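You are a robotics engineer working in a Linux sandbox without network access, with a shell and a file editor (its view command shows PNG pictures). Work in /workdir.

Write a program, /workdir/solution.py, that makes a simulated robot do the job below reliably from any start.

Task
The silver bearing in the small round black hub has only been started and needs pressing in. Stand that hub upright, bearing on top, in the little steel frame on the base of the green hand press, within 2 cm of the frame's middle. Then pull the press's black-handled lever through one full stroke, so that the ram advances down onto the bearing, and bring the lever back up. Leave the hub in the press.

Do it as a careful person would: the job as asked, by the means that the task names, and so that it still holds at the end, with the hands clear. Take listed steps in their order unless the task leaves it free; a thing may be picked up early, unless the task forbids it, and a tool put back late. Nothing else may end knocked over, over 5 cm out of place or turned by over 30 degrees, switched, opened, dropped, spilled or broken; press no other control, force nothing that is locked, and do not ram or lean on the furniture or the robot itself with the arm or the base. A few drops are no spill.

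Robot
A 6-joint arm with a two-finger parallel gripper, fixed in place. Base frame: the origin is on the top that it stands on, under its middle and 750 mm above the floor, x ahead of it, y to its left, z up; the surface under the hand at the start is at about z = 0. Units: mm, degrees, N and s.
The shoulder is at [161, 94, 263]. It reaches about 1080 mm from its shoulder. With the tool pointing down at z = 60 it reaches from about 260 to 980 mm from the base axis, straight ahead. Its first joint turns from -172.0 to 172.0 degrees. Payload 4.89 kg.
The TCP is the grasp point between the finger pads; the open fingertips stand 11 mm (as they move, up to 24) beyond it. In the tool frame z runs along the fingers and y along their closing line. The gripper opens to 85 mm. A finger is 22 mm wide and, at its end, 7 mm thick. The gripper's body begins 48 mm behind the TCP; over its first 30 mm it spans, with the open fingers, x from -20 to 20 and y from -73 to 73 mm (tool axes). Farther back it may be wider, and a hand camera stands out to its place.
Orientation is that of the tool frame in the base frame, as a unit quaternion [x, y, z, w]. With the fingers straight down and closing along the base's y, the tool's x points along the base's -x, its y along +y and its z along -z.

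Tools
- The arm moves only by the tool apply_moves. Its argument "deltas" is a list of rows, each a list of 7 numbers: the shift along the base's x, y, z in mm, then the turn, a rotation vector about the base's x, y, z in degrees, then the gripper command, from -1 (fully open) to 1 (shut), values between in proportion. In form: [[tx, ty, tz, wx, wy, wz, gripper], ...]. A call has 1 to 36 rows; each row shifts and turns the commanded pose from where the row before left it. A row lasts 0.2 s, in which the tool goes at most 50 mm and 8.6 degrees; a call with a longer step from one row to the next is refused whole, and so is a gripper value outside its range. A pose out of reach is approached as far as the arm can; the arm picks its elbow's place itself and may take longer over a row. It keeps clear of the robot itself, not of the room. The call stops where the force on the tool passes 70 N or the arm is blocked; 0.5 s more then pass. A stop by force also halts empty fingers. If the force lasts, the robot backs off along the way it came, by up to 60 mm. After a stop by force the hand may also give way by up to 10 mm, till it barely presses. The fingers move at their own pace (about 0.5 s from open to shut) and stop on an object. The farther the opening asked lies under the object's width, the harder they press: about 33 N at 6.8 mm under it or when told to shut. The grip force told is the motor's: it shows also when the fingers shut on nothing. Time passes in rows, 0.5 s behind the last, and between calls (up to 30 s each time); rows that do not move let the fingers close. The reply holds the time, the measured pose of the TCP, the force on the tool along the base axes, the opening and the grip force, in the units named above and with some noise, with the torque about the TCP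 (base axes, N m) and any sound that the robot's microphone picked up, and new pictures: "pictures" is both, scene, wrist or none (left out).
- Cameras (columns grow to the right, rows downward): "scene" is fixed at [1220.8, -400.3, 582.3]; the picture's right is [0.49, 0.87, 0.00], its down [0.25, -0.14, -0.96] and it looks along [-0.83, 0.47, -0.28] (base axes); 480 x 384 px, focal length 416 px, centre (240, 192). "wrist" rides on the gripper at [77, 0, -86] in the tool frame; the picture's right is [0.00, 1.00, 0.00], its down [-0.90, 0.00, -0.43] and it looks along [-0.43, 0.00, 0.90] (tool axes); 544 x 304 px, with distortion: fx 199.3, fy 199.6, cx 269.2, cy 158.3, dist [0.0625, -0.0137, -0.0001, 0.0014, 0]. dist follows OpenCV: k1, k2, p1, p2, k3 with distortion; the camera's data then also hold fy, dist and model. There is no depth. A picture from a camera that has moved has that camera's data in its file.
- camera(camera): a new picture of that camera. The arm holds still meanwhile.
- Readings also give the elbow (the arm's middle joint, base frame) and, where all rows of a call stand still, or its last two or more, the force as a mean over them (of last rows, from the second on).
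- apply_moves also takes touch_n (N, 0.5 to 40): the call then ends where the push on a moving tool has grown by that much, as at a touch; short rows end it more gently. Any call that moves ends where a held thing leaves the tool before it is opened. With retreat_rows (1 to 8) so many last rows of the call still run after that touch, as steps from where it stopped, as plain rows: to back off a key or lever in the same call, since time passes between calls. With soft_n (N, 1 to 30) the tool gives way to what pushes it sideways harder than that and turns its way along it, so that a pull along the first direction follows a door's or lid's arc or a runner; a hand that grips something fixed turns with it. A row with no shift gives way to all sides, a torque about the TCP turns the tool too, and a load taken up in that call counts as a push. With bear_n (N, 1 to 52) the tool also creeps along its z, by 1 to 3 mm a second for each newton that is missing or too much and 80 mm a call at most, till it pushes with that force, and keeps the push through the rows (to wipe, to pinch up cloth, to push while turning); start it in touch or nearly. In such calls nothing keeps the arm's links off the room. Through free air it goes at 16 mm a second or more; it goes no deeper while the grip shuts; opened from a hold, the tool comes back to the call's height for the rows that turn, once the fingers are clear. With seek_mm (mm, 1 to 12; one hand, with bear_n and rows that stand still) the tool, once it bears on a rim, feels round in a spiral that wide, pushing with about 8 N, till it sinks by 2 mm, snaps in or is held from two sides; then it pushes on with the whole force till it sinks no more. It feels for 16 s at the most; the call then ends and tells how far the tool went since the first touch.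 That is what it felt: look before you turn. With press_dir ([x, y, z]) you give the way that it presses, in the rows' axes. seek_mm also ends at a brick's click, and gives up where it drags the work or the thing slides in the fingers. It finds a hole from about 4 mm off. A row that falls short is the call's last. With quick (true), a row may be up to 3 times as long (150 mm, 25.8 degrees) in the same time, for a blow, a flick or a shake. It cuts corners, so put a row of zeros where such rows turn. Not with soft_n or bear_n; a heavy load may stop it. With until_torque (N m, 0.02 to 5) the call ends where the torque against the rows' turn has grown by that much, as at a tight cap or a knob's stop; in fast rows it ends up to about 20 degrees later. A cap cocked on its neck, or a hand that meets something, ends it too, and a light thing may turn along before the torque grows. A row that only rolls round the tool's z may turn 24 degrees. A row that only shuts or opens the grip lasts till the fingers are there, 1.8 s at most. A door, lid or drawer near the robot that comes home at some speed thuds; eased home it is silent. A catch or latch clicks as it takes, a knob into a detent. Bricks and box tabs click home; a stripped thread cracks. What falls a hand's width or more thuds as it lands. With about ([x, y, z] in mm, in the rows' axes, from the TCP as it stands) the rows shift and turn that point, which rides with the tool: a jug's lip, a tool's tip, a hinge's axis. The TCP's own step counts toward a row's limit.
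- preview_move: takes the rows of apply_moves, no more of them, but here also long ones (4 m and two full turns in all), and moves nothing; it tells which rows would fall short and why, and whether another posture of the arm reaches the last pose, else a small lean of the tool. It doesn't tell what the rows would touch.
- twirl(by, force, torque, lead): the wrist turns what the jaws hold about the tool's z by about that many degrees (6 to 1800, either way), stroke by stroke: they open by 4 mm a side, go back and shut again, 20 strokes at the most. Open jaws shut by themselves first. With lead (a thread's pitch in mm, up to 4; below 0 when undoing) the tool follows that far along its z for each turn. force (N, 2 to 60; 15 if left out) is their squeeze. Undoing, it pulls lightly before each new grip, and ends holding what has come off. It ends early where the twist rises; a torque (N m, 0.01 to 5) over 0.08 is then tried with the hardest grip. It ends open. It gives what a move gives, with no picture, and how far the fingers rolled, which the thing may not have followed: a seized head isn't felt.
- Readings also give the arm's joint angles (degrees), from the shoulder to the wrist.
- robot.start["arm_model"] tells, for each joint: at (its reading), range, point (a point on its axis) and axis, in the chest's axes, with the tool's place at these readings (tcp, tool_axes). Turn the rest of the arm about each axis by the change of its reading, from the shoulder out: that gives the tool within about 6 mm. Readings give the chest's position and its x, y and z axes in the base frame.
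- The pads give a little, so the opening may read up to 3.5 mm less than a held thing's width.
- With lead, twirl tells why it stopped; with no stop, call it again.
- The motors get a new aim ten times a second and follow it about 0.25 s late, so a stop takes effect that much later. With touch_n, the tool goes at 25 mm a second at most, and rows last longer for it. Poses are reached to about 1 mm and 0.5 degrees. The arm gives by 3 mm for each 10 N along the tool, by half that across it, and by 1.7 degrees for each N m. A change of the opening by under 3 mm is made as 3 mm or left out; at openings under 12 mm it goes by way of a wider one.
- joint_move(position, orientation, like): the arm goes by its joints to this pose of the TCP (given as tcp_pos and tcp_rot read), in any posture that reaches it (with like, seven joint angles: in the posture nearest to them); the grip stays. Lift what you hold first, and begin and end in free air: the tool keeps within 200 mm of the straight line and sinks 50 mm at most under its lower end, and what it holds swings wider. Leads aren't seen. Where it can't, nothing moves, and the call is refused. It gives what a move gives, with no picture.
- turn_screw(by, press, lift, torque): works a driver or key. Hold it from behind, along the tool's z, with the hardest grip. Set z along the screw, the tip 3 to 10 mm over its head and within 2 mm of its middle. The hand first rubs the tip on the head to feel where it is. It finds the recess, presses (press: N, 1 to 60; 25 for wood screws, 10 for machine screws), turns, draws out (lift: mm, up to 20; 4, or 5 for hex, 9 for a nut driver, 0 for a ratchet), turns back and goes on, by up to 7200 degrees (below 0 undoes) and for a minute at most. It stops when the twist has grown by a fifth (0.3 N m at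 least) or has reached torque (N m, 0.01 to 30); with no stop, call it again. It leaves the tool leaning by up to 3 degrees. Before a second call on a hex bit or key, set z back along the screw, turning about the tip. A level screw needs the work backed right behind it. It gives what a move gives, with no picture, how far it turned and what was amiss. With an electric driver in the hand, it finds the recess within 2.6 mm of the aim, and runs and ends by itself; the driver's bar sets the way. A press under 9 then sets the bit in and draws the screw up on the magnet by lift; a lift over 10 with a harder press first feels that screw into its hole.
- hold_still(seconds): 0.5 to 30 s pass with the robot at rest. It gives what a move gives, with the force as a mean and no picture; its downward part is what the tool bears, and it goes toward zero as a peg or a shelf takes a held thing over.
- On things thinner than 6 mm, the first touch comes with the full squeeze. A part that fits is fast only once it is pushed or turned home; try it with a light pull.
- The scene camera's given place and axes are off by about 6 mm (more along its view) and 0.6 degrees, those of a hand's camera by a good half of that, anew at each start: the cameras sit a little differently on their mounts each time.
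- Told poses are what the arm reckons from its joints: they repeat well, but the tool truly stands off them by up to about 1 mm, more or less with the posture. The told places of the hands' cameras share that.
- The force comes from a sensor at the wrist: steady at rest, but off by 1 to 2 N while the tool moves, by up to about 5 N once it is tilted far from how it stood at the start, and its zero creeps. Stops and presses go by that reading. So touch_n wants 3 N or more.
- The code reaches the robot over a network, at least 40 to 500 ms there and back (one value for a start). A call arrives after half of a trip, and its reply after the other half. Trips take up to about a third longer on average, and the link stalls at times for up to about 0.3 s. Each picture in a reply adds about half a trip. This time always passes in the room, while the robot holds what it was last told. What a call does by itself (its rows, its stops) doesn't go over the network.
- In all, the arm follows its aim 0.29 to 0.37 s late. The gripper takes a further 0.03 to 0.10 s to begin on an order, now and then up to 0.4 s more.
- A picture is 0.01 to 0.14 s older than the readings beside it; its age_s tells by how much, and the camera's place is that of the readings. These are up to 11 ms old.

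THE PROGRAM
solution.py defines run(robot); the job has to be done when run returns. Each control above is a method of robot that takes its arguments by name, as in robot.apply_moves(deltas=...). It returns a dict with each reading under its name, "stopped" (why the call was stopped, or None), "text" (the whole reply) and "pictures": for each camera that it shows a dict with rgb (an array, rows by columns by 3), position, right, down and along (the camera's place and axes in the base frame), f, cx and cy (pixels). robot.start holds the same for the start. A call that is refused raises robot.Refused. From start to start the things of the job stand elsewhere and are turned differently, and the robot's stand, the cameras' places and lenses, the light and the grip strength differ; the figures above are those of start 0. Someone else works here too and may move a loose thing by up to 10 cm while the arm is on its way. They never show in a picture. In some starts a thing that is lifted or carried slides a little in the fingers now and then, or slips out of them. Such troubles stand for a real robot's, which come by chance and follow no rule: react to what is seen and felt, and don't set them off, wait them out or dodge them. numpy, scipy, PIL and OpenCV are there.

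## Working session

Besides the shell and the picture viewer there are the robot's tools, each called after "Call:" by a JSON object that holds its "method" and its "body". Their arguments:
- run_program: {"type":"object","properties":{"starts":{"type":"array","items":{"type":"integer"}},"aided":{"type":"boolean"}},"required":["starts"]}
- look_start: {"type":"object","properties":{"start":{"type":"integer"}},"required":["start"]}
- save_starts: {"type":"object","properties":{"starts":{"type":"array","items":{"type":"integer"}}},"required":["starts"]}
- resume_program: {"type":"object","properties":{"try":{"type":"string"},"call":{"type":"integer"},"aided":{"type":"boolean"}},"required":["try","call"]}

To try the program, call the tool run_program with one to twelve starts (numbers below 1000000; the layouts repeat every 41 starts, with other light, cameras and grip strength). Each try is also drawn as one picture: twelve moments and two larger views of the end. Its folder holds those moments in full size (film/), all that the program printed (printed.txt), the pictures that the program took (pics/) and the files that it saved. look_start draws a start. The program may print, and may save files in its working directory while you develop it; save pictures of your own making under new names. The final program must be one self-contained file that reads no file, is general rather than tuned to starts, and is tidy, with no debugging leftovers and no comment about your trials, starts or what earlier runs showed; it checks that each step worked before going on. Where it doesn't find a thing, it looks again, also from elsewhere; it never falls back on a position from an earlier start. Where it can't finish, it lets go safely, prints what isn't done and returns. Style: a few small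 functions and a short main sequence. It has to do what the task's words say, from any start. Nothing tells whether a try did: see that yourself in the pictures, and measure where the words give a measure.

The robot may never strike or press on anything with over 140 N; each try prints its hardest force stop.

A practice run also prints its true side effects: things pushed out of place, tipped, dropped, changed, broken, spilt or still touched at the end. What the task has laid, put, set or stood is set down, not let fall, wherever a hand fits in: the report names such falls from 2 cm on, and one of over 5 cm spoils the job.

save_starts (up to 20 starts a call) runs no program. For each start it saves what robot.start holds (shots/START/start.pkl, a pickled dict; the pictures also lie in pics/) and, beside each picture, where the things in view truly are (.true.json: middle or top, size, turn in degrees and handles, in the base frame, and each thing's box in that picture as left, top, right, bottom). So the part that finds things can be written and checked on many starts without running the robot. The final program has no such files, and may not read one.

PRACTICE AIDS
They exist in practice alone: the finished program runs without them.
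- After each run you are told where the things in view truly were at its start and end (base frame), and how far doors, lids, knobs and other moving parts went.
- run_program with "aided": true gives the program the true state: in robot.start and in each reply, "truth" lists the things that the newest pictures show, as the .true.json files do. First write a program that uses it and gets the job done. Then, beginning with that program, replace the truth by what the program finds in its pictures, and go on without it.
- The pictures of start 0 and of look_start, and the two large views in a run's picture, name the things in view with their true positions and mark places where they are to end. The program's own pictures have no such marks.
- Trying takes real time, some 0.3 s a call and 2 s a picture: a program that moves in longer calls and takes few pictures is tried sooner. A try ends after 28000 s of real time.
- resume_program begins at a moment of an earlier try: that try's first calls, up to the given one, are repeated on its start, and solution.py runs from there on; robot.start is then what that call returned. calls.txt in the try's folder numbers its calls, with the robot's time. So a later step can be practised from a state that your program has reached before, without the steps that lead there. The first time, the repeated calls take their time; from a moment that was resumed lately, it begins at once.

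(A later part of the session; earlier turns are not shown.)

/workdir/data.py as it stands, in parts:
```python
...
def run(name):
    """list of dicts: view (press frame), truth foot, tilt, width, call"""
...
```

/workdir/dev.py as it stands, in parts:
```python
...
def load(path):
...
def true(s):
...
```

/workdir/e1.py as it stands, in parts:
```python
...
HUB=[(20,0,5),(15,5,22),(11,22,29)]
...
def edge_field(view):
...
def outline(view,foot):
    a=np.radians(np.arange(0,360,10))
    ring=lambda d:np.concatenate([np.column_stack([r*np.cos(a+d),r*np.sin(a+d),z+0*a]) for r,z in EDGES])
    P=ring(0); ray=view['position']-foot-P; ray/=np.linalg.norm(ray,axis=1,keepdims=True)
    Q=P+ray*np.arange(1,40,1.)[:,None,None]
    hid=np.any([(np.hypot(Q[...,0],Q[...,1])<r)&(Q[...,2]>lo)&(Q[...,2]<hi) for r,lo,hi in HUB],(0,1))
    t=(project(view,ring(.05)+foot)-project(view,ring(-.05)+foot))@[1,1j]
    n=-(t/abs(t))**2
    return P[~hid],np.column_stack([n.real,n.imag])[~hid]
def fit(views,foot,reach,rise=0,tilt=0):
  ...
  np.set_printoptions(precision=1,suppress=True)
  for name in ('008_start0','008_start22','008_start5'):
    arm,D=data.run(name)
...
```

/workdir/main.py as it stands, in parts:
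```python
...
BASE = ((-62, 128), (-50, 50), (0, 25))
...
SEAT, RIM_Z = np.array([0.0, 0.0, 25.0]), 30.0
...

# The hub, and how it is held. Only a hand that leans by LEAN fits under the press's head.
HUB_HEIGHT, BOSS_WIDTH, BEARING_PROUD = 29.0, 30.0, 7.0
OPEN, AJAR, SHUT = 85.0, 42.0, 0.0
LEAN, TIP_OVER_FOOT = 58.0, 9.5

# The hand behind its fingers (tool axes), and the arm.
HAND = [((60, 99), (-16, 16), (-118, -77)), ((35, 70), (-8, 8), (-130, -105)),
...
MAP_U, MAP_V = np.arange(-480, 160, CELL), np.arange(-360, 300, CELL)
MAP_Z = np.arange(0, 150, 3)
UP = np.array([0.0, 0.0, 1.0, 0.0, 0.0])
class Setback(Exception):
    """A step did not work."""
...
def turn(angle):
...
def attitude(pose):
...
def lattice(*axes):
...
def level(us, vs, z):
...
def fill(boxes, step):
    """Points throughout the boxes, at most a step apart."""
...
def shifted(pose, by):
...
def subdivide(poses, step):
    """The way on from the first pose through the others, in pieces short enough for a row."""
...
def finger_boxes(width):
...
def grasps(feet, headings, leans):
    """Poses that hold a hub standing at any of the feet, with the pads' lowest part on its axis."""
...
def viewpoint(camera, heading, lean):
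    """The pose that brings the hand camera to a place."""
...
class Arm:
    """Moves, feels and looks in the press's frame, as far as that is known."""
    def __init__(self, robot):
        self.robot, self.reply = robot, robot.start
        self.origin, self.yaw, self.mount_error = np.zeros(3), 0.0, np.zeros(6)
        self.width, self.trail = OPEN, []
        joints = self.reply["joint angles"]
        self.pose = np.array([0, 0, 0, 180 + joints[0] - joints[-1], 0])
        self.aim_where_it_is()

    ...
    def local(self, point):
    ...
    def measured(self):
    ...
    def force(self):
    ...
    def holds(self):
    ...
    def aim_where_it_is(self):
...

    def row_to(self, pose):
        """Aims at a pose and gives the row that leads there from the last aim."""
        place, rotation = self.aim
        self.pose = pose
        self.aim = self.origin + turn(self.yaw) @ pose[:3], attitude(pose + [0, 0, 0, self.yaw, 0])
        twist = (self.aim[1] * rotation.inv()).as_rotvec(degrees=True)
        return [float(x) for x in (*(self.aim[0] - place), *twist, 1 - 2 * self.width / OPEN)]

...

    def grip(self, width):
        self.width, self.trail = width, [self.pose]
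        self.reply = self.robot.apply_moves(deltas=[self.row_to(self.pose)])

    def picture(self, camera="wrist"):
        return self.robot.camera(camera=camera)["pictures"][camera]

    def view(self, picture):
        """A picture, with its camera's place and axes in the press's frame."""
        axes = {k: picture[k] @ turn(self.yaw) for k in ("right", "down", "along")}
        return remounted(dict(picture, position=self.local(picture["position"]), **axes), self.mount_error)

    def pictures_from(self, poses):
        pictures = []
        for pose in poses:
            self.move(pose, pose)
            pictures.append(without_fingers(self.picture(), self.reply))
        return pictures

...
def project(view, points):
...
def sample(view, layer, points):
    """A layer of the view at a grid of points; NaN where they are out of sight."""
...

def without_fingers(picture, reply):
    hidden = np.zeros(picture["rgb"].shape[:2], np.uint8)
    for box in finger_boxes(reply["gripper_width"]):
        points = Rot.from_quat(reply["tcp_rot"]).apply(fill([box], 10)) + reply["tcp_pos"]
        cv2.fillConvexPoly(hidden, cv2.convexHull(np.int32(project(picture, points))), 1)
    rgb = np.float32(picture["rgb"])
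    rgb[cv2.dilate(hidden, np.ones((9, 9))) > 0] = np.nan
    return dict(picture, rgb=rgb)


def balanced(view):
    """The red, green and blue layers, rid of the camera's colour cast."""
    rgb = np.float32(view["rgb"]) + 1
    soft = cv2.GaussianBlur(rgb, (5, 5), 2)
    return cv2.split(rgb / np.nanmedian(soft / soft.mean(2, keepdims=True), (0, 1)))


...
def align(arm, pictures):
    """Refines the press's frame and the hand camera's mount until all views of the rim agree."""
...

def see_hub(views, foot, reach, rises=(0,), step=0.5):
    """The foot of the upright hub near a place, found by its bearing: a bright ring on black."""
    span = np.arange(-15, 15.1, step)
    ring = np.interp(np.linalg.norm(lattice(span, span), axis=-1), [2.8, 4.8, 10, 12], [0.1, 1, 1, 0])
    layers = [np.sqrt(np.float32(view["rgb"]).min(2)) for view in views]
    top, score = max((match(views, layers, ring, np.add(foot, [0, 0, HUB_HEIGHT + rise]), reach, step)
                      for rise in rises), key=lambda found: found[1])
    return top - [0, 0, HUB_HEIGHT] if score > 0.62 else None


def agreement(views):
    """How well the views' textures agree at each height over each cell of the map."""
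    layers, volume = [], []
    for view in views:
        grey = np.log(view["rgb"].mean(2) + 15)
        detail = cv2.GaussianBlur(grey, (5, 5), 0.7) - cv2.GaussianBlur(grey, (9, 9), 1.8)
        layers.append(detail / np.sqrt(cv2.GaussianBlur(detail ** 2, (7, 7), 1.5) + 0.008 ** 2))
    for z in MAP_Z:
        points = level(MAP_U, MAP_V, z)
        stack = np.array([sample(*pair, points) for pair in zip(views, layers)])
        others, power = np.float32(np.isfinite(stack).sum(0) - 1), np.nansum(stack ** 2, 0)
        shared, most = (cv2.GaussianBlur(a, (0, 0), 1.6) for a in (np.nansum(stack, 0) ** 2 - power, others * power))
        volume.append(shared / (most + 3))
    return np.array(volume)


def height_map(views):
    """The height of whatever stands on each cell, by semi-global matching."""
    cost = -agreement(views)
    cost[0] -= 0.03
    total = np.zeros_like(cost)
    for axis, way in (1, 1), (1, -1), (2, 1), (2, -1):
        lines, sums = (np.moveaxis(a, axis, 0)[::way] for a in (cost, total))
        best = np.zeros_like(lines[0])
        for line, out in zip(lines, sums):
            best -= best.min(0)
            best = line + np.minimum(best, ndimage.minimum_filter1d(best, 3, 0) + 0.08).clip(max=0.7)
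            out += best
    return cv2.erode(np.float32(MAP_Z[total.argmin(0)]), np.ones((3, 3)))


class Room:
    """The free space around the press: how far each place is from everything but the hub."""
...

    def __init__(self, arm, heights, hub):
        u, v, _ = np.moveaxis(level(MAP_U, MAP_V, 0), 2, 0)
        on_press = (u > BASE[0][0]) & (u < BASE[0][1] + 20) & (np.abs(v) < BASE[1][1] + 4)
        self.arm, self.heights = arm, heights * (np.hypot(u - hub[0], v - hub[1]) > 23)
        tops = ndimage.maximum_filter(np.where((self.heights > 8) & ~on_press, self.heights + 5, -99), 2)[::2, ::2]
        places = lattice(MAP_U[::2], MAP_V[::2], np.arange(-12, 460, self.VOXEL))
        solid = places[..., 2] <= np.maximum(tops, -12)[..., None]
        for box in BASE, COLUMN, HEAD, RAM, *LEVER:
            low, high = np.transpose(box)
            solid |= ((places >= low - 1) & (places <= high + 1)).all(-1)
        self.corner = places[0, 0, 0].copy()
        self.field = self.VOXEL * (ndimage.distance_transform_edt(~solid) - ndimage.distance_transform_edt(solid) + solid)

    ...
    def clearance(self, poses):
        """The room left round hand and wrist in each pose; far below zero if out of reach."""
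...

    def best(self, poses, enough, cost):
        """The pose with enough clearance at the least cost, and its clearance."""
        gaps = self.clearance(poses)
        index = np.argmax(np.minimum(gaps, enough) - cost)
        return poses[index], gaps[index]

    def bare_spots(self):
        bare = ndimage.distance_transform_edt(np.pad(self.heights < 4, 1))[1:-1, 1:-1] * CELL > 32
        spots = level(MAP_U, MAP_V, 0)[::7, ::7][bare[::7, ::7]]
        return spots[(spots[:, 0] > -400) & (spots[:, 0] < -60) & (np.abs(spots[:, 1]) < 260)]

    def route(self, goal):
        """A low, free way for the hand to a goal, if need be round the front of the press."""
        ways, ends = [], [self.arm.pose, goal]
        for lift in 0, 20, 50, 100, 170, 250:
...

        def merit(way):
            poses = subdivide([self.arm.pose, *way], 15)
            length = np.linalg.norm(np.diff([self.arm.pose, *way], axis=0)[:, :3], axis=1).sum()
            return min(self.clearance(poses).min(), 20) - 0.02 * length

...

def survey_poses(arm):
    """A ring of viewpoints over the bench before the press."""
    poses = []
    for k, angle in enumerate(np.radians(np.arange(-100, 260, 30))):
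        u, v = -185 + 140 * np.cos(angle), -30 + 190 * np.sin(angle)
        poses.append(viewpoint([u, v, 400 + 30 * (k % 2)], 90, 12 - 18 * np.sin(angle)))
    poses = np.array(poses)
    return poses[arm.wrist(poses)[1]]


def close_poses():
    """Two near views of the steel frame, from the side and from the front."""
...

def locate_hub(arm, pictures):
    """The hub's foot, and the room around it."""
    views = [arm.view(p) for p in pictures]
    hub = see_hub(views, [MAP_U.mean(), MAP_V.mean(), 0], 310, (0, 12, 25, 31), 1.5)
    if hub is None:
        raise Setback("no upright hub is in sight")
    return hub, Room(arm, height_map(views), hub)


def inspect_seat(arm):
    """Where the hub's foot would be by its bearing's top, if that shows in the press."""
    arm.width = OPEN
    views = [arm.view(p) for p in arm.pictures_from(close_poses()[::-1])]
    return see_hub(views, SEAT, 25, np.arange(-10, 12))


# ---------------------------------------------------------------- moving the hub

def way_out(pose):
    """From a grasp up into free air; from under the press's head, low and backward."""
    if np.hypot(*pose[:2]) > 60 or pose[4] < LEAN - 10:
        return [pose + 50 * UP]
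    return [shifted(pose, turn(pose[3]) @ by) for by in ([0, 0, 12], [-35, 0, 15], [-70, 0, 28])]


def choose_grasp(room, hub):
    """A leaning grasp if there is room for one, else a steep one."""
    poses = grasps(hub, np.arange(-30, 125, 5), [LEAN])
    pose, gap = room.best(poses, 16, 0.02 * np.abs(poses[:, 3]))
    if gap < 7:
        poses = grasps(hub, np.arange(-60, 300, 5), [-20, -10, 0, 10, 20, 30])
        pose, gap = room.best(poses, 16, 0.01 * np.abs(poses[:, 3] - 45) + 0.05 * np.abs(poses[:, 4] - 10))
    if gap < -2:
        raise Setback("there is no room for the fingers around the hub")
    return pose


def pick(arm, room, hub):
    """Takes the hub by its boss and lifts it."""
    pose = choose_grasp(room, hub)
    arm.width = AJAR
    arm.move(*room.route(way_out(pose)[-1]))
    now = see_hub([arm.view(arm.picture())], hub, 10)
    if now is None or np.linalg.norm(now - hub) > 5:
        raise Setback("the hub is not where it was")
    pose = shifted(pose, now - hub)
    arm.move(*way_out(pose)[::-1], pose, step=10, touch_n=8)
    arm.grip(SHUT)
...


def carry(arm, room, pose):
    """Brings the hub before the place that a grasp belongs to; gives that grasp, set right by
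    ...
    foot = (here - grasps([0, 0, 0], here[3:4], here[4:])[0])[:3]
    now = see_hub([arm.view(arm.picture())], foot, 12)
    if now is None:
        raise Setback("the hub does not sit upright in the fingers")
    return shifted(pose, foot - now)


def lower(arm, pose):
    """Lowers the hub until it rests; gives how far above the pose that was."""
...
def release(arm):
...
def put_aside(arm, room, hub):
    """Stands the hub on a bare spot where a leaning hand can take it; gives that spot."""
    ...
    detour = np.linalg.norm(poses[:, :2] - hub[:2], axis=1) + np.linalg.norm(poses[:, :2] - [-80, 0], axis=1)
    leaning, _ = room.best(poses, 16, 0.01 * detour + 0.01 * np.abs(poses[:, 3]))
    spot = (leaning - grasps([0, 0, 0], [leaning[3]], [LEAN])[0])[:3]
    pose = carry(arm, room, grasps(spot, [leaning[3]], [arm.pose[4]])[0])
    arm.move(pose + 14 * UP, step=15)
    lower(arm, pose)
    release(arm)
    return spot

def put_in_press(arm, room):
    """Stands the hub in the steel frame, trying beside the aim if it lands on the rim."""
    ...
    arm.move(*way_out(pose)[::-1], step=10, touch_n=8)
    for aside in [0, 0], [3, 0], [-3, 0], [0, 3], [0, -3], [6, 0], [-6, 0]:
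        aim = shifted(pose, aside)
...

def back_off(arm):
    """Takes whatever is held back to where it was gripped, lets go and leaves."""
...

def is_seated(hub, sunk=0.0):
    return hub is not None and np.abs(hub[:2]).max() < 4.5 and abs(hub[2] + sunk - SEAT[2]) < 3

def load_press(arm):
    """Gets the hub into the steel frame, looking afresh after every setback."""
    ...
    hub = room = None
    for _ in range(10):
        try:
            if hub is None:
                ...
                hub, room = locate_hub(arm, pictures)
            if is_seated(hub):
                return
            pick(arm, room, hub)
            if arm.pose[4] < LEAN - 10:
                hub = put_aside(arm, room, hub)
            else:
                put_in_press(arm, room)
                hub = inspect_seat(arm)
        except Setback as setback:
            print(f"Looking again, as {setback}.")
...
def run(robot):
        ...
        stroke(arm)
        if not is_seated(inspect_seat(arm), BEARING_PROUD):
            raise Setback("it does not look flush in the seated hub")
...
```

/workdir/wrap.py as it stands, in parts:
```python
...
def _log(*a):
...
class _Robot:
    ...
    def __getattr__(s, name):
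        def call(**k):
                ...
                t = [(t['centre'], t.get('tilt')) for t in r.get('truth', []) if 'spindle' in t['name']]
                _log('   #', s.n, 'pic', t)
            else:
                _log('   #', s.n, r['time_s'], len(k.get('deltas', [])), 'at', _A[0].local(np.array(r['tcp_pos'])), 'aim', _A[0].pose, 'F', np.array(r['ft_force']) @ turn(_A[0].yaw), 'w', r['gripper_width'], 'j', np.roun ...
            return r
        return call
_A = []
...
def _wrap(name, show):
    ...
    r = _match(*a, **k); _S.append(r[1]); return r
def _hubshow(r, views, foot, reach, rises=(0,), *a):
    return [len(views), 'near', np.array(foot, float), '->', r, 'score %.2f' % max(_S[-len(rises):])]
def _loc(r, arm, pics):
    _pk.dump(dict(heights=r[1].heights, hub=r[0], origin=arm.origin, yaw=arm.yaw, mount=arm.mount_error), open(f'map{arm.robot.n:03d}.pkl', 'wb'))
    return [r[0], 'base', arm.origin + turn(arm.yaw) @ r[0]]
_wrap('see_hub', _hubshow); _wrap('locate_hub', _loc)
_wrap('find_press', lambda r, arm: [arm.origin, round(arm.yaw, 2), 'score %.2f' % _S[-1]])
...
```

View /workdir/tmp/a.jpg

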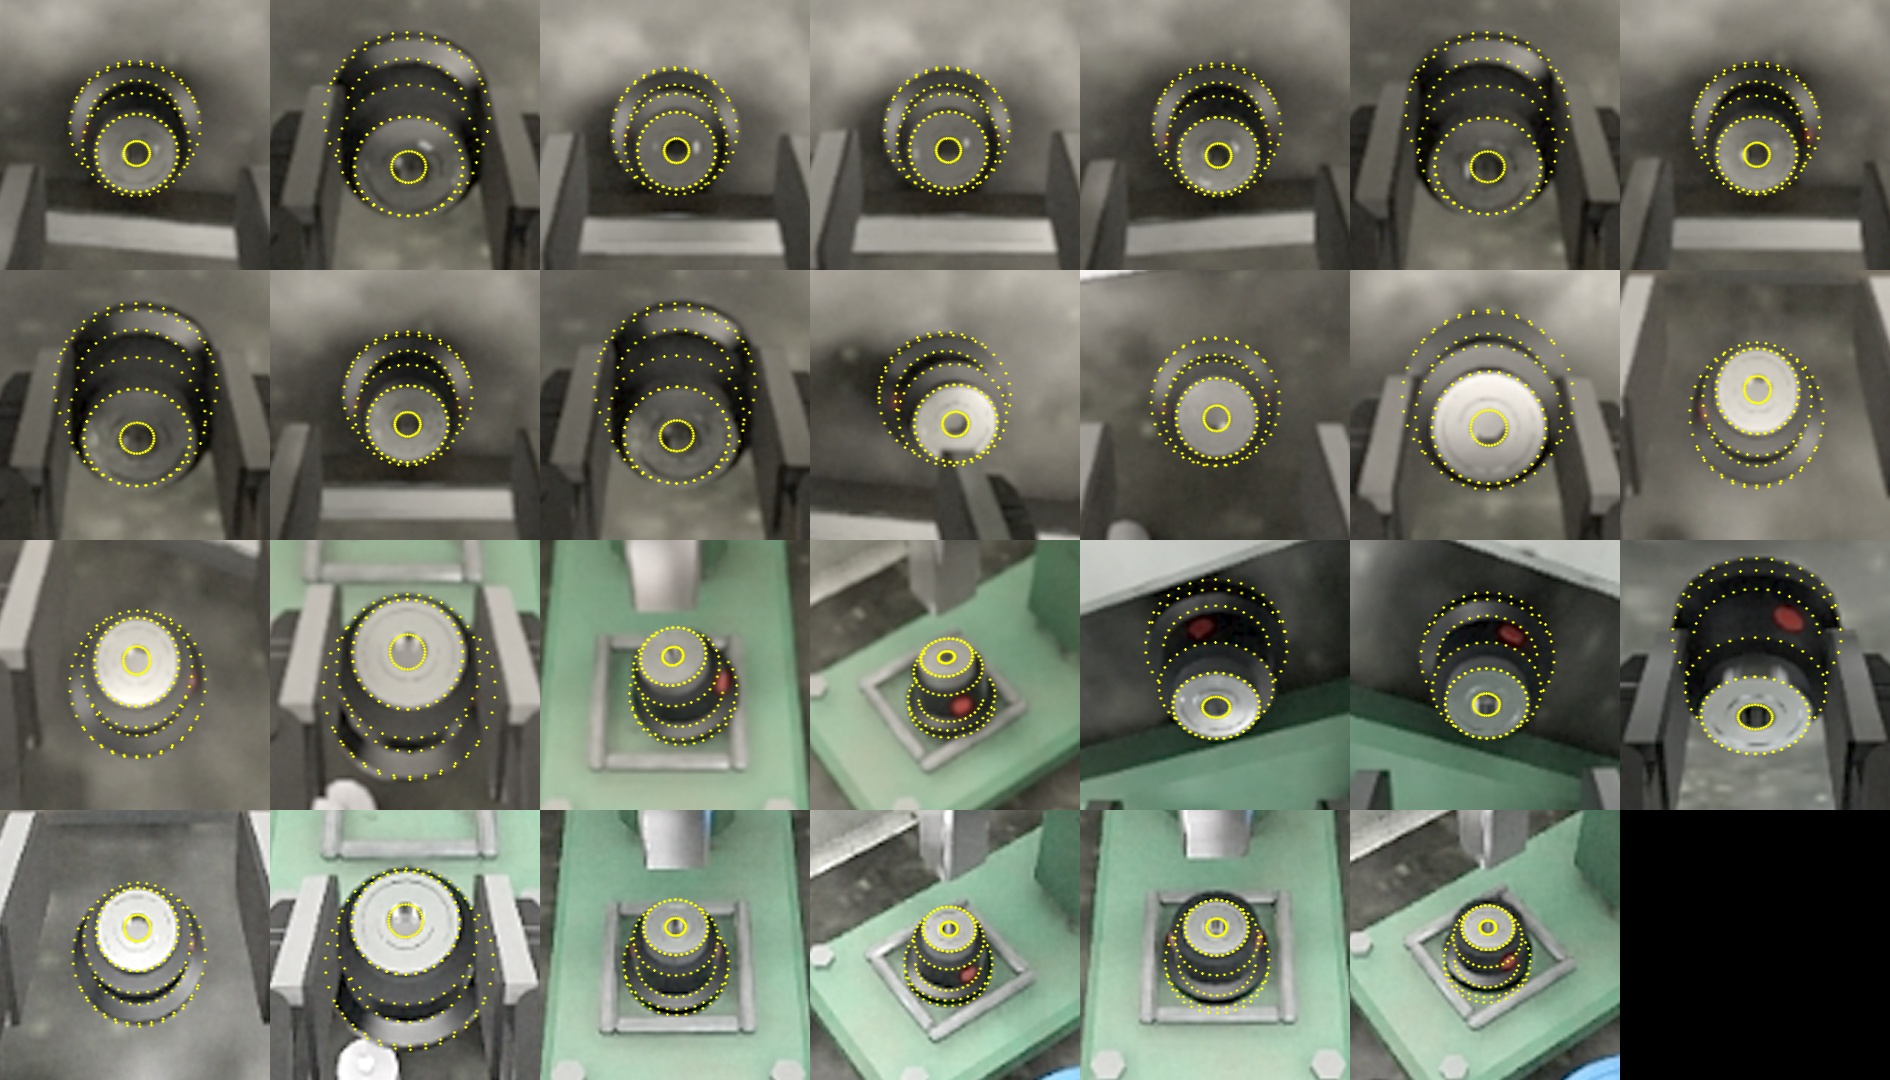

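```bash
cd /workdir && cat > e2.py <<'E'
import e1,data,numpy as np,cv2
from e1 import *
S=[]
for name in ('008_start0','008_start22','008_start5'):
    arm,D=data.run(name)
    for d in D:
        if d['tilt']==0 and (d['w']<50 or (d['aim'][2]<140 and np.hypot(*d['foot'][:2])<10 and d['call']<60)) and d['call'] not in(98,127,162,197,232,132):
            d['F']=edge_field(d['view']);S.append(d)
a=np.radians(np.arange(0,360,5))
rs=np.arange(1,23,.2);zs=np.arange(-3,34,.4)
tot=0;cnt=0
for d in S:
    x,s,_=fit([d['view']],d['foot'],4);v=d['view'];foot=x[:3]
    G=lattice(zs,rs).reshape(-1,2)
    ring=lambda e:np.stack([G[:,1:]*np.cos(a+e),G[:,1:]*np.sin(a+e),G[:,:1]+0*a],-1)
    P=ring(0);ray=v['position']-foot-P; ray/=np.linalg.norm(ray,axis=-1,keepdims=True)
    hid=np.zeros(P.shape[:2],bool)
    for t in range(4,36,2):
        Q=P+ray*t;rr=np.hypot(Q[...,0],Q[...,1])
        for r,lo,hi in HUB: hid|=(rr<r-1)&(Q[...,2]>lo)&(Q[...,2]<hi-.5)
    t=(project(v,ring(.05)+foot)-project(v,ring(-.05)+foot))@[1,1j];n=-(t/abs(t))**2
    f=sample(v,d['F'],P+foot);s=f[...,0]*n.real+f[...,1]*n.imag;s[hid]=np.nan
    tot=tot+np.nansum(s,1);cnt=cnt+np.isfinite(s).sum(1)
m=(tot/(cnt+30)).reshape(len(zs),len(rs))
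pk=(m==ndimage.maximum_filter(m,7))&(m>.3)
for i,j in zip(*np.nonzero(pk)): print('r %.1f z %.1f %.2f'%(rs[j],zs[i],m[i,j]))
E
python3 e2.py
```

```text
r 18.4 z -0.6 0.85
r 14.4 z 0.6 0.72
r 19.4 z 0.6 0.89
r 13.0 z 1.0 0.65
r 11.4 z 1.4 0.60
r 20.2 z 3.0 0.87
r 13.0 z 5.0 0.87
r 19.8 z 7.8 0.85
r 15.4 z 9.8 0.85
r 16.0 z 14.2 0.73
r 12.2 z 17.4 0.58
r 9.2 z 17.8 0.92
r 14.4 z 18.2 0.72
r 21.6 z 19.4 0.39
r 14.6 z 19.8 0.71
r 9.8 z 21.0 0.99
r 15.2 z 22.6 0.75
r 8.6 z 24.2 0.81
r 10.4 z 24.6 0.96
r 2.8 z 25.0 0.59
r 15.8 z 28.2 0.40
r 4.0 z 29.0 0.87
r 11.0 z 29.0 1.31
```

```bash
cd /workdir && ls runs/006_start8 && ls runs/006_start8/pics | wc -l && sed -i 's/^EDGES=.*/EDGES=[(20,0),(20,4),(15,4),(15,22),(11,29),(11,29),(4,29)]/; s/^HUB=.*/HUB=[(20,0,4),(15,4,22),(11,22,29)]/' e1.py && cat > e3.py <<'E'
import e1,data,numpy as np,cv2,glob,time
from e1 import *
from dev import load,true
import main as M
def views6(s):
    A,yaw,H=true(s)
    arm=M.Arm.__new__(M.Arm); arm.origin,arm.yaw,arm.mount_error=A,yaw,np.zeros(6); arm.pose=np.zeros(5)
    pics=[]
    for f in sorted(glob.glob(f'runs/006_start{s}/pics/*_wrist.png'))[1:]:
        p=load(f);R=np.array([p['right'],p['down'],p['along']]).T@data.CAM
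        pics.append(M.without_fingers(p,dict(gripper_width=85,tcp_rot=Rot.from_matrix(R).as_quat(),tcp_pos=p['position']-R@[77,0,-86])))
    M.align(arm,pics)
    return [arm.view(p) for p in pics if 300<p['position'][2]<480],arm.local(H)
def sets():
    for n in ('008_start0','008_start22','008_start5'):
        arm,D=data.run(n); D=[d for d in D if 280<d['aim'][2]<400 and d['call']<30]
        yield n,[d['view'] for d in D],D[0]['foot']
    for s in (0,5,8,10,12,16,19,22,24,27): yield (s,*views6(s))
def rings(views,rise,step=1.5):
    us,vs=np.arange(-480,160,step),np.arange(-360,300,step)
    span=np.arange(-24,24.1,step);w=span[None]+1j*span[:,None]+1e-9
    tot=0
    for r,z,k in ((11,29,2),(20,3,1),(15,21,1)):
        F=0;N=0
        for v in views:
            g=sample(v,np.log(v['rgb'].mean(2)+10),level(us,vs,z+rise))
            gy,gx=np.gradient(g);g=gx+1j*gy;N=N+np.isfinite(g);g=np.nan_to_num(g)
            F=F+g*g/np.maximum(abs(g),1e-6)/np.sqrt(cv2.GaussianBlur(abs(g)**2,(0,0),2.5)+0.02**2)
        F=F/np.maximum(N,.5*len(views))
        T=np.exp(-(abs(w)-r)**2/2);T=T/T.sum()*(w/abs(w))**2
        tot=tot+k/4*(cv2.filter2D(F.real,-1,T.real)+cv2.filter2D(F.imag,-1,T.imag))
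    I=np.argwhere(tot==ndimage.maximum_filter(tot,21));I=I[np.argsort(-tot[tuple(I.T)])[:3]]
    return [(tot[i,j],np.array([us[i],vs[j],rise])) for i,j in I]
if __name__=='__main__':
  np.set_printoptions(precision=1,suppress=True)
  for n,V,H in sets():
    t=time.time();C=rings(V,0);t=time.time()-t
    print(n,len(V),H[:2],'%.1fs'%t,*['| %.2f d%.0f fit %.2f'%(s,np.linalg.norm(c-H),fit(V,c,2)[1]) for s,c in C])
E
python3 e3.py
```

```text
calls.txt
film
film.png
pics
printed.txt
solution.py
truth.json
38
008_start0 12 [-188.    25.4] 0.4s | 0.99 d1 fit 0.84 | 0.45 d117 fit 0.41 | 0.44 d95 fit 0.37
008_start22 12 [48.7 73.9] 0.4s | 0.64 d2 fit 0.64 | 0.38 d168 fit 0.36 | 0.36 d208 fit 0.36
008_start5 10 [-364.1   54. ] 0.3s | 0.93 d3 fit 0.92 | 0.32 d231 fit 0.33 | 0.31 d296 fit 0.32
0 11 [-188.2   24.7] 0.3s | 0.97 d2 fit 0.86 | 0.41 d116 fit 0.36 | 0.41 d95 fit 0.35
5 12 [-364.7   54. ] 0.3s | 0.95 d1 fit 0.91 | 0.33 d226 fit 0.30 | 0.30 d287 fit 0.32
8 11 [-20.5  87.1] 0.3s | 0.88 d0 fit 0.85 | 0.39 d163 fit 0.37 | 0.39 d204 fit 0.36
10 12 [-188.    58.6] 0.3s | 0.97 d2 fit 0.85 | 0.43 d90 fit 0.38 | 0.43 d105 fit 0.38
12 12 [-82.    3.7] 0.3s | 0.90 d1 fit 0.83 | 0.55 d62 fit 0.46 | 0.54 d108 fit 0.45
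16 12 [-189.7   39.8] 0.3s | 0.97 d1 fit 0.92 | 0.33 d77 fit 0.33 | 0.31 d89 fit 0.32
19 12 [-141.1 -141.5] 0.3s | 0.93 d2 fit 0.91 | 0.39 d240 fit 0.36 | 0.37 d152 fit 0.35
22 12 [48.9 73.4] 0.3s | 0.51 d1 fit 0.55 | 0.36 d155 fit 0.34 | 0.35 d148 fit 0.32
24 12 [-190.1  126.3] 0.3s | 0.98 d0 fit 0.88 | 0.34 d61 fit 0.33 | 0.33 d166 fit 0.34
27 12 [-344.7   73.2] 0.3s | 0.84 d0 fit 0.77 | 0.35 d238 fit 0.33 | 0.35 d236 fit 0.34
```

```bash
cd /workdir && cp main.py main_v1.py && python3 - <<'E'
s=open('main.py').read()
def rep(a,b,cnt=1):
    global s
    assert s.count(a)>=1,a
    s=s.replace(a,b)
def between(a,b,new):
    global s
    i=s.index(a);j=s.index(b,i)
    s=s[:i]+new+s[j:]
rep('''HUB_HEIGHT, BOSS_WIDTH, BEARING_PROUD = 29.0, 30.0, 7.0
''','''STARTED = ((20, 0, 4), (15, 4, 22), (11, 22, 29))
PRESSED = ((20, 0, 4), (15, 4, 22), (11, 22, 22.4))
BORE, BOSS_WIDTH = 4.0, 30.0
''')
rep("# The hub, and how it is held. Only a hand that leans by LEAN fits under the press's head.","# The hub's flange, boss and bearing (radius, bottom, top), and how it is held. Only a hand that\n# leans by LEAN fits under the press's head.")
rep("self.width, self.trail = OPEN, []","self.width, self.trail, self.failed = OPEN, [], []")
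between("    def row_to(self, pose):","    def grip(self",'''    def rows(self, poses):
        """The rows that lead from the present aim through the poses, and the aim after them."""
        (place, rotation), rows = self.aim, []
        for pose in poses:
            shift = (self.origin + turn(self.yaw) @ pose[:3] - place).round(1)
            twist = (attitude(pose + [0, 0, 0, self.yaw, 0]) * rotation.inv()).as_rotvec(degrees=True).round(1)
            place, rotation = place + shift, Rot.from_rotvec(twist, degrees=True) * rotation
            rows.append([float(x) for x in (*shift, *twist, 1 - 2 * self.width / OPEN)])
        return rows, (place, rotation)

    def reaches(self, *poses):
        way = subdivide([self.pose, *poses], 45)
        rows, _ = self.rows(way[::-(len(way) // 36 + 1)][::-1])
        return "fall short" not in self.robot.preview_move(deltas=rows)["text"]

    def feel(self, *poses, step=45.0, **guard):
        """Goes through the poses; tells whether something stopped the hand on the way."""
        way, held = subdivide([self.pose, *poses], step), self.holds()
        for first in range(0, len(way), 36):
            part = way[first:first + 36]
            line = np.array([self.pose, *subdivide([self.pose, *part], 0.5)])
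            (rows, self.aim), self.pose = self.rows(part), part[-1]
            self.reply = self.robot.apply_moves(deltas=rows, **guard)
            text, astray = self.reply["text"], np.abs(self.measured() - self.pose).max()
            if self.reply["stopped"] or "measured one" in text or astray > 3 + 0.4 * np.linalg.norm(self.force()):
                reached = np.linalg.norm(line - self.measured(), axis=1).argmin()
                self.trail.extend(line[:reached:20])
                self.pose, self.aim = line[reached], self.rows([line[reached]])[1]
                if "row's line" not in text:
                    self.aim_where_it_is()
                if held and ("left the tool" in text or not self.holds()):
                    raise Setback("the fingers lost their hold")
                return True
            self.trail.extend(part)
        return False

    def move(self, *poses, **how):
        if self.feel(*poses, **how):
            self.failed.append(poses[-1])
            raise Setback("the hand did not get through")

''')
rep('''        self.reply = self.robot.apply_moves(deltas=[self.row_to(self.pose)])
''','''        rows, self.aim = self.rows([self.pose])
        self.reply = self.robot.apply_moves(deltas=rows)
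''')
between("def without_fingers","def balanced",'''def without(view, bodies, margin):
    """The view with NaN where it shows any of the convex bodies, which are given by points."""
    hidden = np.zeros(view["rgb"].shape[:2], np.uint8)
    for points in bodies:
        cv2.fillConvexPoly(hidden, cv2.convexHull(np.int32(project(view, points).round())), 1)
    rgb = np.array(view["rgb"], np.float32)
    rgb[cv2.dilate(hidden, None, iterations=margin) > 0] = np.nan
    return dict(view, rgb=rgb)


''')
between("    def picture(self","    def view(self",'''    def picture(self):
        """What the hand camera sees besides the fingers."""
        axes, width = Rot.from_quat(self.reply["tcp_rot"]), self.reply["gripper_width"]
        fingers = [axes.apply(fill([box], 10)) + self.reply["tcp_pos"] for box in finger_boxes(width)]
        return without(self.robot.camera(camera="wrist")["pictures"]["wrist"], fingers, 1 if self.holds() else 4)

''')
rep("pictures.append(without_fingers(self.picture(), self.reply))","pictures.append(self.picture())")
between("def see_hub","def agreement",'''def circles(sizes, phase=0.0):
    """Points round an upright axis, for each radius and height."""
    angle = np.radians(np.arange(0, 360, 10) + phase)
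    return np.concatenate([np.column_stack([r * np.cos(angle), r * np.sin(angle), z + 0 * angle]) for r, z in sizes])


def brightness(view):
    return np.log(view["rgb"].mean(2) + 12)


def edge_field(grey):
    """Edges as complex numbers at twice their normal's angle, evened out for contrast."""
    down, right = np.gradient(grey)
    power = down ** 2 + right ** 2
    nearby = cv2.GaussianBlur(np.nan_to_num(power), (0, 0), 2.2)
    return (right + 1j * down) ** 2 * ((power + 1e-9) * (nearby + 0.02 ** 2)) ** -0.5


def spot_hub(views, rise, step=1.5):
    """How well, and where, the views show the upright hub's round edges at a height."""
    us, vs = np.arange(MAP_U[0], MAP_U[-1], step), np.arange(MAP_V[0], MAP_V[-1], step)
    span = np.arange(-24, 24.1, step) + 1e-6
    around, scores = span + 1j * span[:, None], 0
    for (radius, _, top), weight in zip(STARTED, (0.25, 0.25, 0.5)):
        fields = np.array([edge_field(sample(view, brightness(view), level(us, vs, rise + top))) for view in views])
        field = np.nansum(fields, 0) / np.maximum(np.isfinite(fields).sum(0), 0.5 * len(views))
        ring = np.exp(-(np.abs(around) - radius) ** 2 / 2)
        ring = weight * ring / ring.sum() * around / around.conj()
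        scores = scores + cv2.filter2D(field.real, -1, ring.real) + cv2.filter2D(field.imag, -1, ring.imag)
    i, j = np.unravel_index(scores.argmax(), scores.shape)
    return scores[i, j], np.array([us[i], vs[j], rise])


def hub_outline(view, foot, shape):
    """The points of the hub's edges that a view can see, and what the edge field holds there."""
    sizes = [shape[0][:2], shape[1][:2], *[(r, top) for r, _, top in (*shape, shape[2])], (BORE, shape[2][2])]
    points = circles(sizes)
    x, y, z = (points + (view["position"] - foot - points) * np.arange(0.005, 0.3, 0.005)[:, None, None]).T
    hidden = np.any([(np.hypot(x, y) < r) & (z > bottom) & (z < top) for r, bottom, top in shape], (0, 2))
    normal = (project(view, circles(sizes, 3) + foot) - project(view, circles(sizes, -3) + foot)) @ [1j, -1]
    return points[~hidden], (normal / normal.conj())[~hidden]


def fit_hub(views, foot, reach, shape=STARTED):
    """Fits the hub's outline near a place; gives the fit's worth, the foot and the tilt."""
    fields = [edge_field(cv2.GaussianBlur(brightness(view), (3, 3), 0.8)) for view in views]
    outlines = [hub_outline(view, foot, shape) for view in views]

    def worth(guesses):
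        axes = Rot.from_rotvec(np.pad(guesses[:, 3:], ((0, 0), (0, 1))), degrees=True).as_matrix()
        votes = []
        for view, field, (points, wanted) in zip(views, fields, outlines):
            places = points @ axes.transpose(0, 2, 1) + guesses[:, None, :3] + foot
            votes.append(sum(sample(view, np.float32(part(field)), places) * part(wanted) for part in (np.real, np.imag)))
        votes = np.concatenate(votes, 1)
        return np.nansum(votes, 1) / (np.isfinite(votes).sum(1) + 10) - 0.01 * np.linalg.norm(guesses[:, 2:], axis=1)

    span = np.arange(-reach, reach + 0.1)
    guesses = lattice(span, span, [-6, 0, 6], [0], [0]).reshape(-1, 5)
    steps = lattice(*[[0, -1, 1]] * 5).reshape(-1, 5) * [0.7, 0.7, 1.5, 1.5, 1.5]
    for size in 2, 2, 2, 1, 1, 1, 0.5, 0.5, 0.25, 0.25:
        guesses = guesses[worth(guesses).argmax()] + size * steps
    best = guesses[worth(guesses).argmax()]
    return worth(best[None])[0], foot + best[:3], np.linalg.norm(best[3:])


''')
rep('''        grey = np.log(view["rgb"].mean(2) + 15)
''','''        grey = brightness(view)
''')
rep('''    return cv2.erode(np.float32(MAP_Z[total.argmin(0)]), np.ones((3, 3)))
''','''    seen = sum(np.isfinite(sample(view, brightness(view), level(MAP_U, MAP_V, 40))) for view in views) >= 3
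    return np.where(seen, cv2.erode(np.float32(MAP_Z[total.argmin(0)]), np.ones((3, 3))), UNSEEN_HEIGHT)
''')
rep("MAP_Z = np.arange(0, 150, 3)","MAP_Z, UNSEEN_HEIGHT = np.arange(0, 150, 3), 60")
between("    def __init__(self, arm, heights, hub):","        places = lattice(MAP_U[::2]",'''    def __init__(self, arm, views, hub):
        shape = circles([(r, z) for r, *zs in STARTED for z in zs]) + hub
        heights = height_map([without(view, [shape], 0) for view in views])
        u, v, _ = np.moveaxis(level(MAP_U, MAP_V, 0), 2, 0)
        off_base = np.max([BASE[0][0] - u, u - BASE[0][1] - 20, np.abs(v) - BASE[1][1]], 0)
        on_press = (off_base < 2) | (off_base < 14) & (heights <= BASE[2][1])
        self.arm, self.heights = arm, heights * (np.hypot(u - hub[0], v - hub[1]) > 22)
        tops = ndimage.maximum_filter(np.where((self.heights > 8) & ~on_press, self.heights + 5, -99), 2)[::2, ::2]
''')
between("    def best(self","    def bare_spots",'''    def best(self, poses, enough, cost):
        """The pose in reach with enough clearance at the least cost, and its clearance. Poses like
        those that have failed count as tighter."""
        gaps, counted = self.clearance(poses), 0
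        for _ in range(15):
            for failed in self.arm.failed[counted:]:
                gaps -= 8 * (np.linalg.norm(poses - failed, axis=1) < 22)
            counted, index = len(self.arm.failed), np.argmax(np.minimum(gaps, enough) - cost)
            if gaps[index] < -12 or self.arm.reaches(poses[index] + 50 * UP, poses[index]):
                return poses[index], gaps[index]
            gaps -= 1000 * (np.linalg.norm(poses - poses[index], axis=1) < 22)
        return poses[index], -np.inf

''')
between("        def merit(way):","def survey_poses",'''        def cost(way):
            gaps = self.clearance(subdivide([self.arm.pose, *way], 15)) - 10 * self.arm.holds()
            length = np.linalg.norm(np.diff([self.arm.pose, *way], axis=0)[:, :3], axis=1).sum()
            return np.exp(-gaps.clip(-30) / 6).sum() + 0.006 * length

        ways = [[b for a, b in zip([None, *way], way) if not np.array_equal(a, b)] for way in ways]
        for way in sorted(ways, key=cost)[:6]:
            if self.arm.reaches(*way):
                return way
        self.arm.failed.append(goal - 50 * UP)
        raise Setback("the arm finds no way there")


''')
rep('''        u, v = -185 + 140 * np.cos(angle), -30 + 190 * np.sin(angle)
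        poses.append(viewpoint([u, v, 400 + 30 * (k % 2)], 90, 12 - 18 * np.sin(angle)))''','''        u, v = -180 + 140 * np.cos(angle), -15 + 195 * np.sin(angle)
        poses.append(viewpoint([u, v, 400 + 30 * (k % 2)], 90, 18 - 14 * np.sin(angle)))''')
between("def locate_hub","# ---------------------------------------------------------------- moving the hub",'''def locate_hub(arm, pictures):
    """The hub's foot, and the room around it."""
    views = [arm.view(p) for p in pictures]
    score, hub = max((spot_hub(views, rise) for rise in (0, 14, SEAT[2])), key=lambda found: found[0])
    if score < 0.45:
        raise Setback("no upright hub is in sight")
    return hub, Room(arm, views, hub)


def inspect_seat(arm):
    """The hub's foot if it shows in the press, whether it is seated, and whether it is pressed."""
    arm.width = OPEN
    views = [arm.view(p) for p in arm.pictures_from(close_poses()[::-1])]
    started, pressed = (fit_hub(views, SEAT, 12, shape) for shape in (STARTED, PRESSED))
    worth, foot, tilt = max(started, pressed, key=lambda fit: fit[0])
    if worth < SEEN:
        return None, False, False
    return foot, np.abs(foot - SEAT).max() < 4 and tilt < 5.5, pressed[0] > started[0]


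''')
rep("LEAN, TIP_OVER_FOOT = 58.0, 9.5\n","LEAN, TIP_OVER_FOOT = 58.0, 9.5\nSEEN = 0.5\n")
rep("([0, 0, 12], [-35, 0, 15], [-70, 0, 28])","([0, 0, 20], [-35, 0, 22], [-70, 0, 28])")
rep('''    if gap < 7:
''','''    if gap < 4:
''')
rep("    if gap < -2:","    if gap < -12:")
rep('''    now = see_hub([arm.view(arm.picture())], hub, 10)
    if now is None or np.linalg.norm(now - hub) > 5:
        raise Setback("the hub is not where it was")
    pose = shifted(pose, now - hub)
''','''    worth, now, _ = fit_hub([arm.view(arm.picture())], hub, 10)
    if worth < SEEN or np.linalg.norm((now - hub)[:2]) > 6:
        raise Setback("the hub is not where it was")
    pose = shifted(pose, (now - hub)[:2])
''')
rep('''    now = see_hub([arm.view(arm.picture())], foot, 12)
    if now is None:
        raise Setback("the hub does not sit upright in the fingers")
    return shifted(pose, foot - now)
''','''    worth, now, _ = fit_hub([arm.view(arm.picture())], foot, 10)
    return shifted(pose, (foot - now)[:2]) if worth > SEEN else pose
''')
rep('''    leaning, _ = room.best(poses, 16, 0.01 * detour + 0.01 * np.abs(poses[:, 3]))
''','''    leaning, _ = room.best(poses, 9, 0.01 * detour + 0.01 * np.abs(poses[:, 3]))
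''')
rep('''    pose = carry(arm, room, grasps(spot, [leaning[3]], [arm.pose[4]])[0])
    arm.move(pose + 14 * UP, step=15)
''','''    poses = grasps(spot, np.arange(-60, 300, 10), [arm.pose[4]])
    pose = carry(arm, room, room.best(poses, 9, 0.03 * np.abs(poses[:, 3] - leaning[3]))[0])
    arm.move(pose + 18 * UP, step=15)
''')
between("    for aside in [0, 0], [3, 0]","def back_off",'''    aims, rests = [shifted(pose, aside) for aside in ([0, 0], [3, 0], [-3, 0], [0, 3], [0, -3], [6, 0], [-6, 0])], []
    while len(rests) <= len(aims):
        aim = aims[len(rests) if len(rests) < len(aims) else np.argmax(np.less(rests, min(rests) + 2))]
        arm.move(arm.pose + UP * (aim[2] + 18 - arm.pose[2]), aim + 18 * UP, step=5)
        rests.append(lower(arm, aim))
        if rests[-1] < max(3.5, max(rests) - 4):
            break
    release(arm)


''')
between("def is_seated","def load_press","")
rep('''            if is_seated(hub):
                return
            pick(arm, room, hub)
            if arm.pose[4] < LEAN - 10:
                hub = put_aside(arm, room, hub)
            else:
                put_in_press(arm, room)
                hub = inspect_seat(arm)
''','''            pick(arm, room, hub)
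            if arm.pose[4] < LEAN - 10:
                hub = put_aside(arm, room, hub)
            else:
                put_in_press(arm, room)
                hub, seated, _ = inspect_seat(arm)
                if seated:
                    return
''')
rep("        if not is_seated(inspect_seat(arm), BEARING_PROUD):","        if not all(inspect_seat(arm)[1:]):")
rep("for _ in range(10):\n        try:","for _ in range(7):\n        try:")
open('main.py','w').write(s)

w=open('wrap.py').read()
w=w.replace("""            else:
                _log('   #', s.n, r['time_s']""","""            elif name == 'preview_move':
                _log('   #', s.n, 'preview', r['text'][:130])
            else:
                _log('   #', s.n, r['time_s']""")
w=w.replace("[l for l in r['text'].split('\\n') if 'sound' in l or 'heard' in l] or ''","{k: v for k, v in r.items() if k not in s.start and k != 'stopped'} or ''")
i=w.index('def _hubshow');j=w.index('def _loc')
w=w[:i]+w[j:]
w=w.replace("_wrap('see_hub', _hubshow);","_wrap('fit_hub', lambda r, v, foot, *a: [len(v), 'near', foot, '->', r[1], 'tilt %.1f worth %.2f' % (r[2], r[0])]); _wrap('spot_hub', lambda r, *a: [r[1], '%.2f' % r[0]]);")
w=w.replace("_log('   #', s.n, 'pic', t)","_log('   #', s.n, 'pic', t, '|', *[_A[0].local(np.array(c)) - [0, 0, 11] for c, _ in t])")
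open('wrap.py','w').write(w)
E
cat main.py wrap.py > solution.py && python3 -c "import solution"
```

```text
(no output)
```

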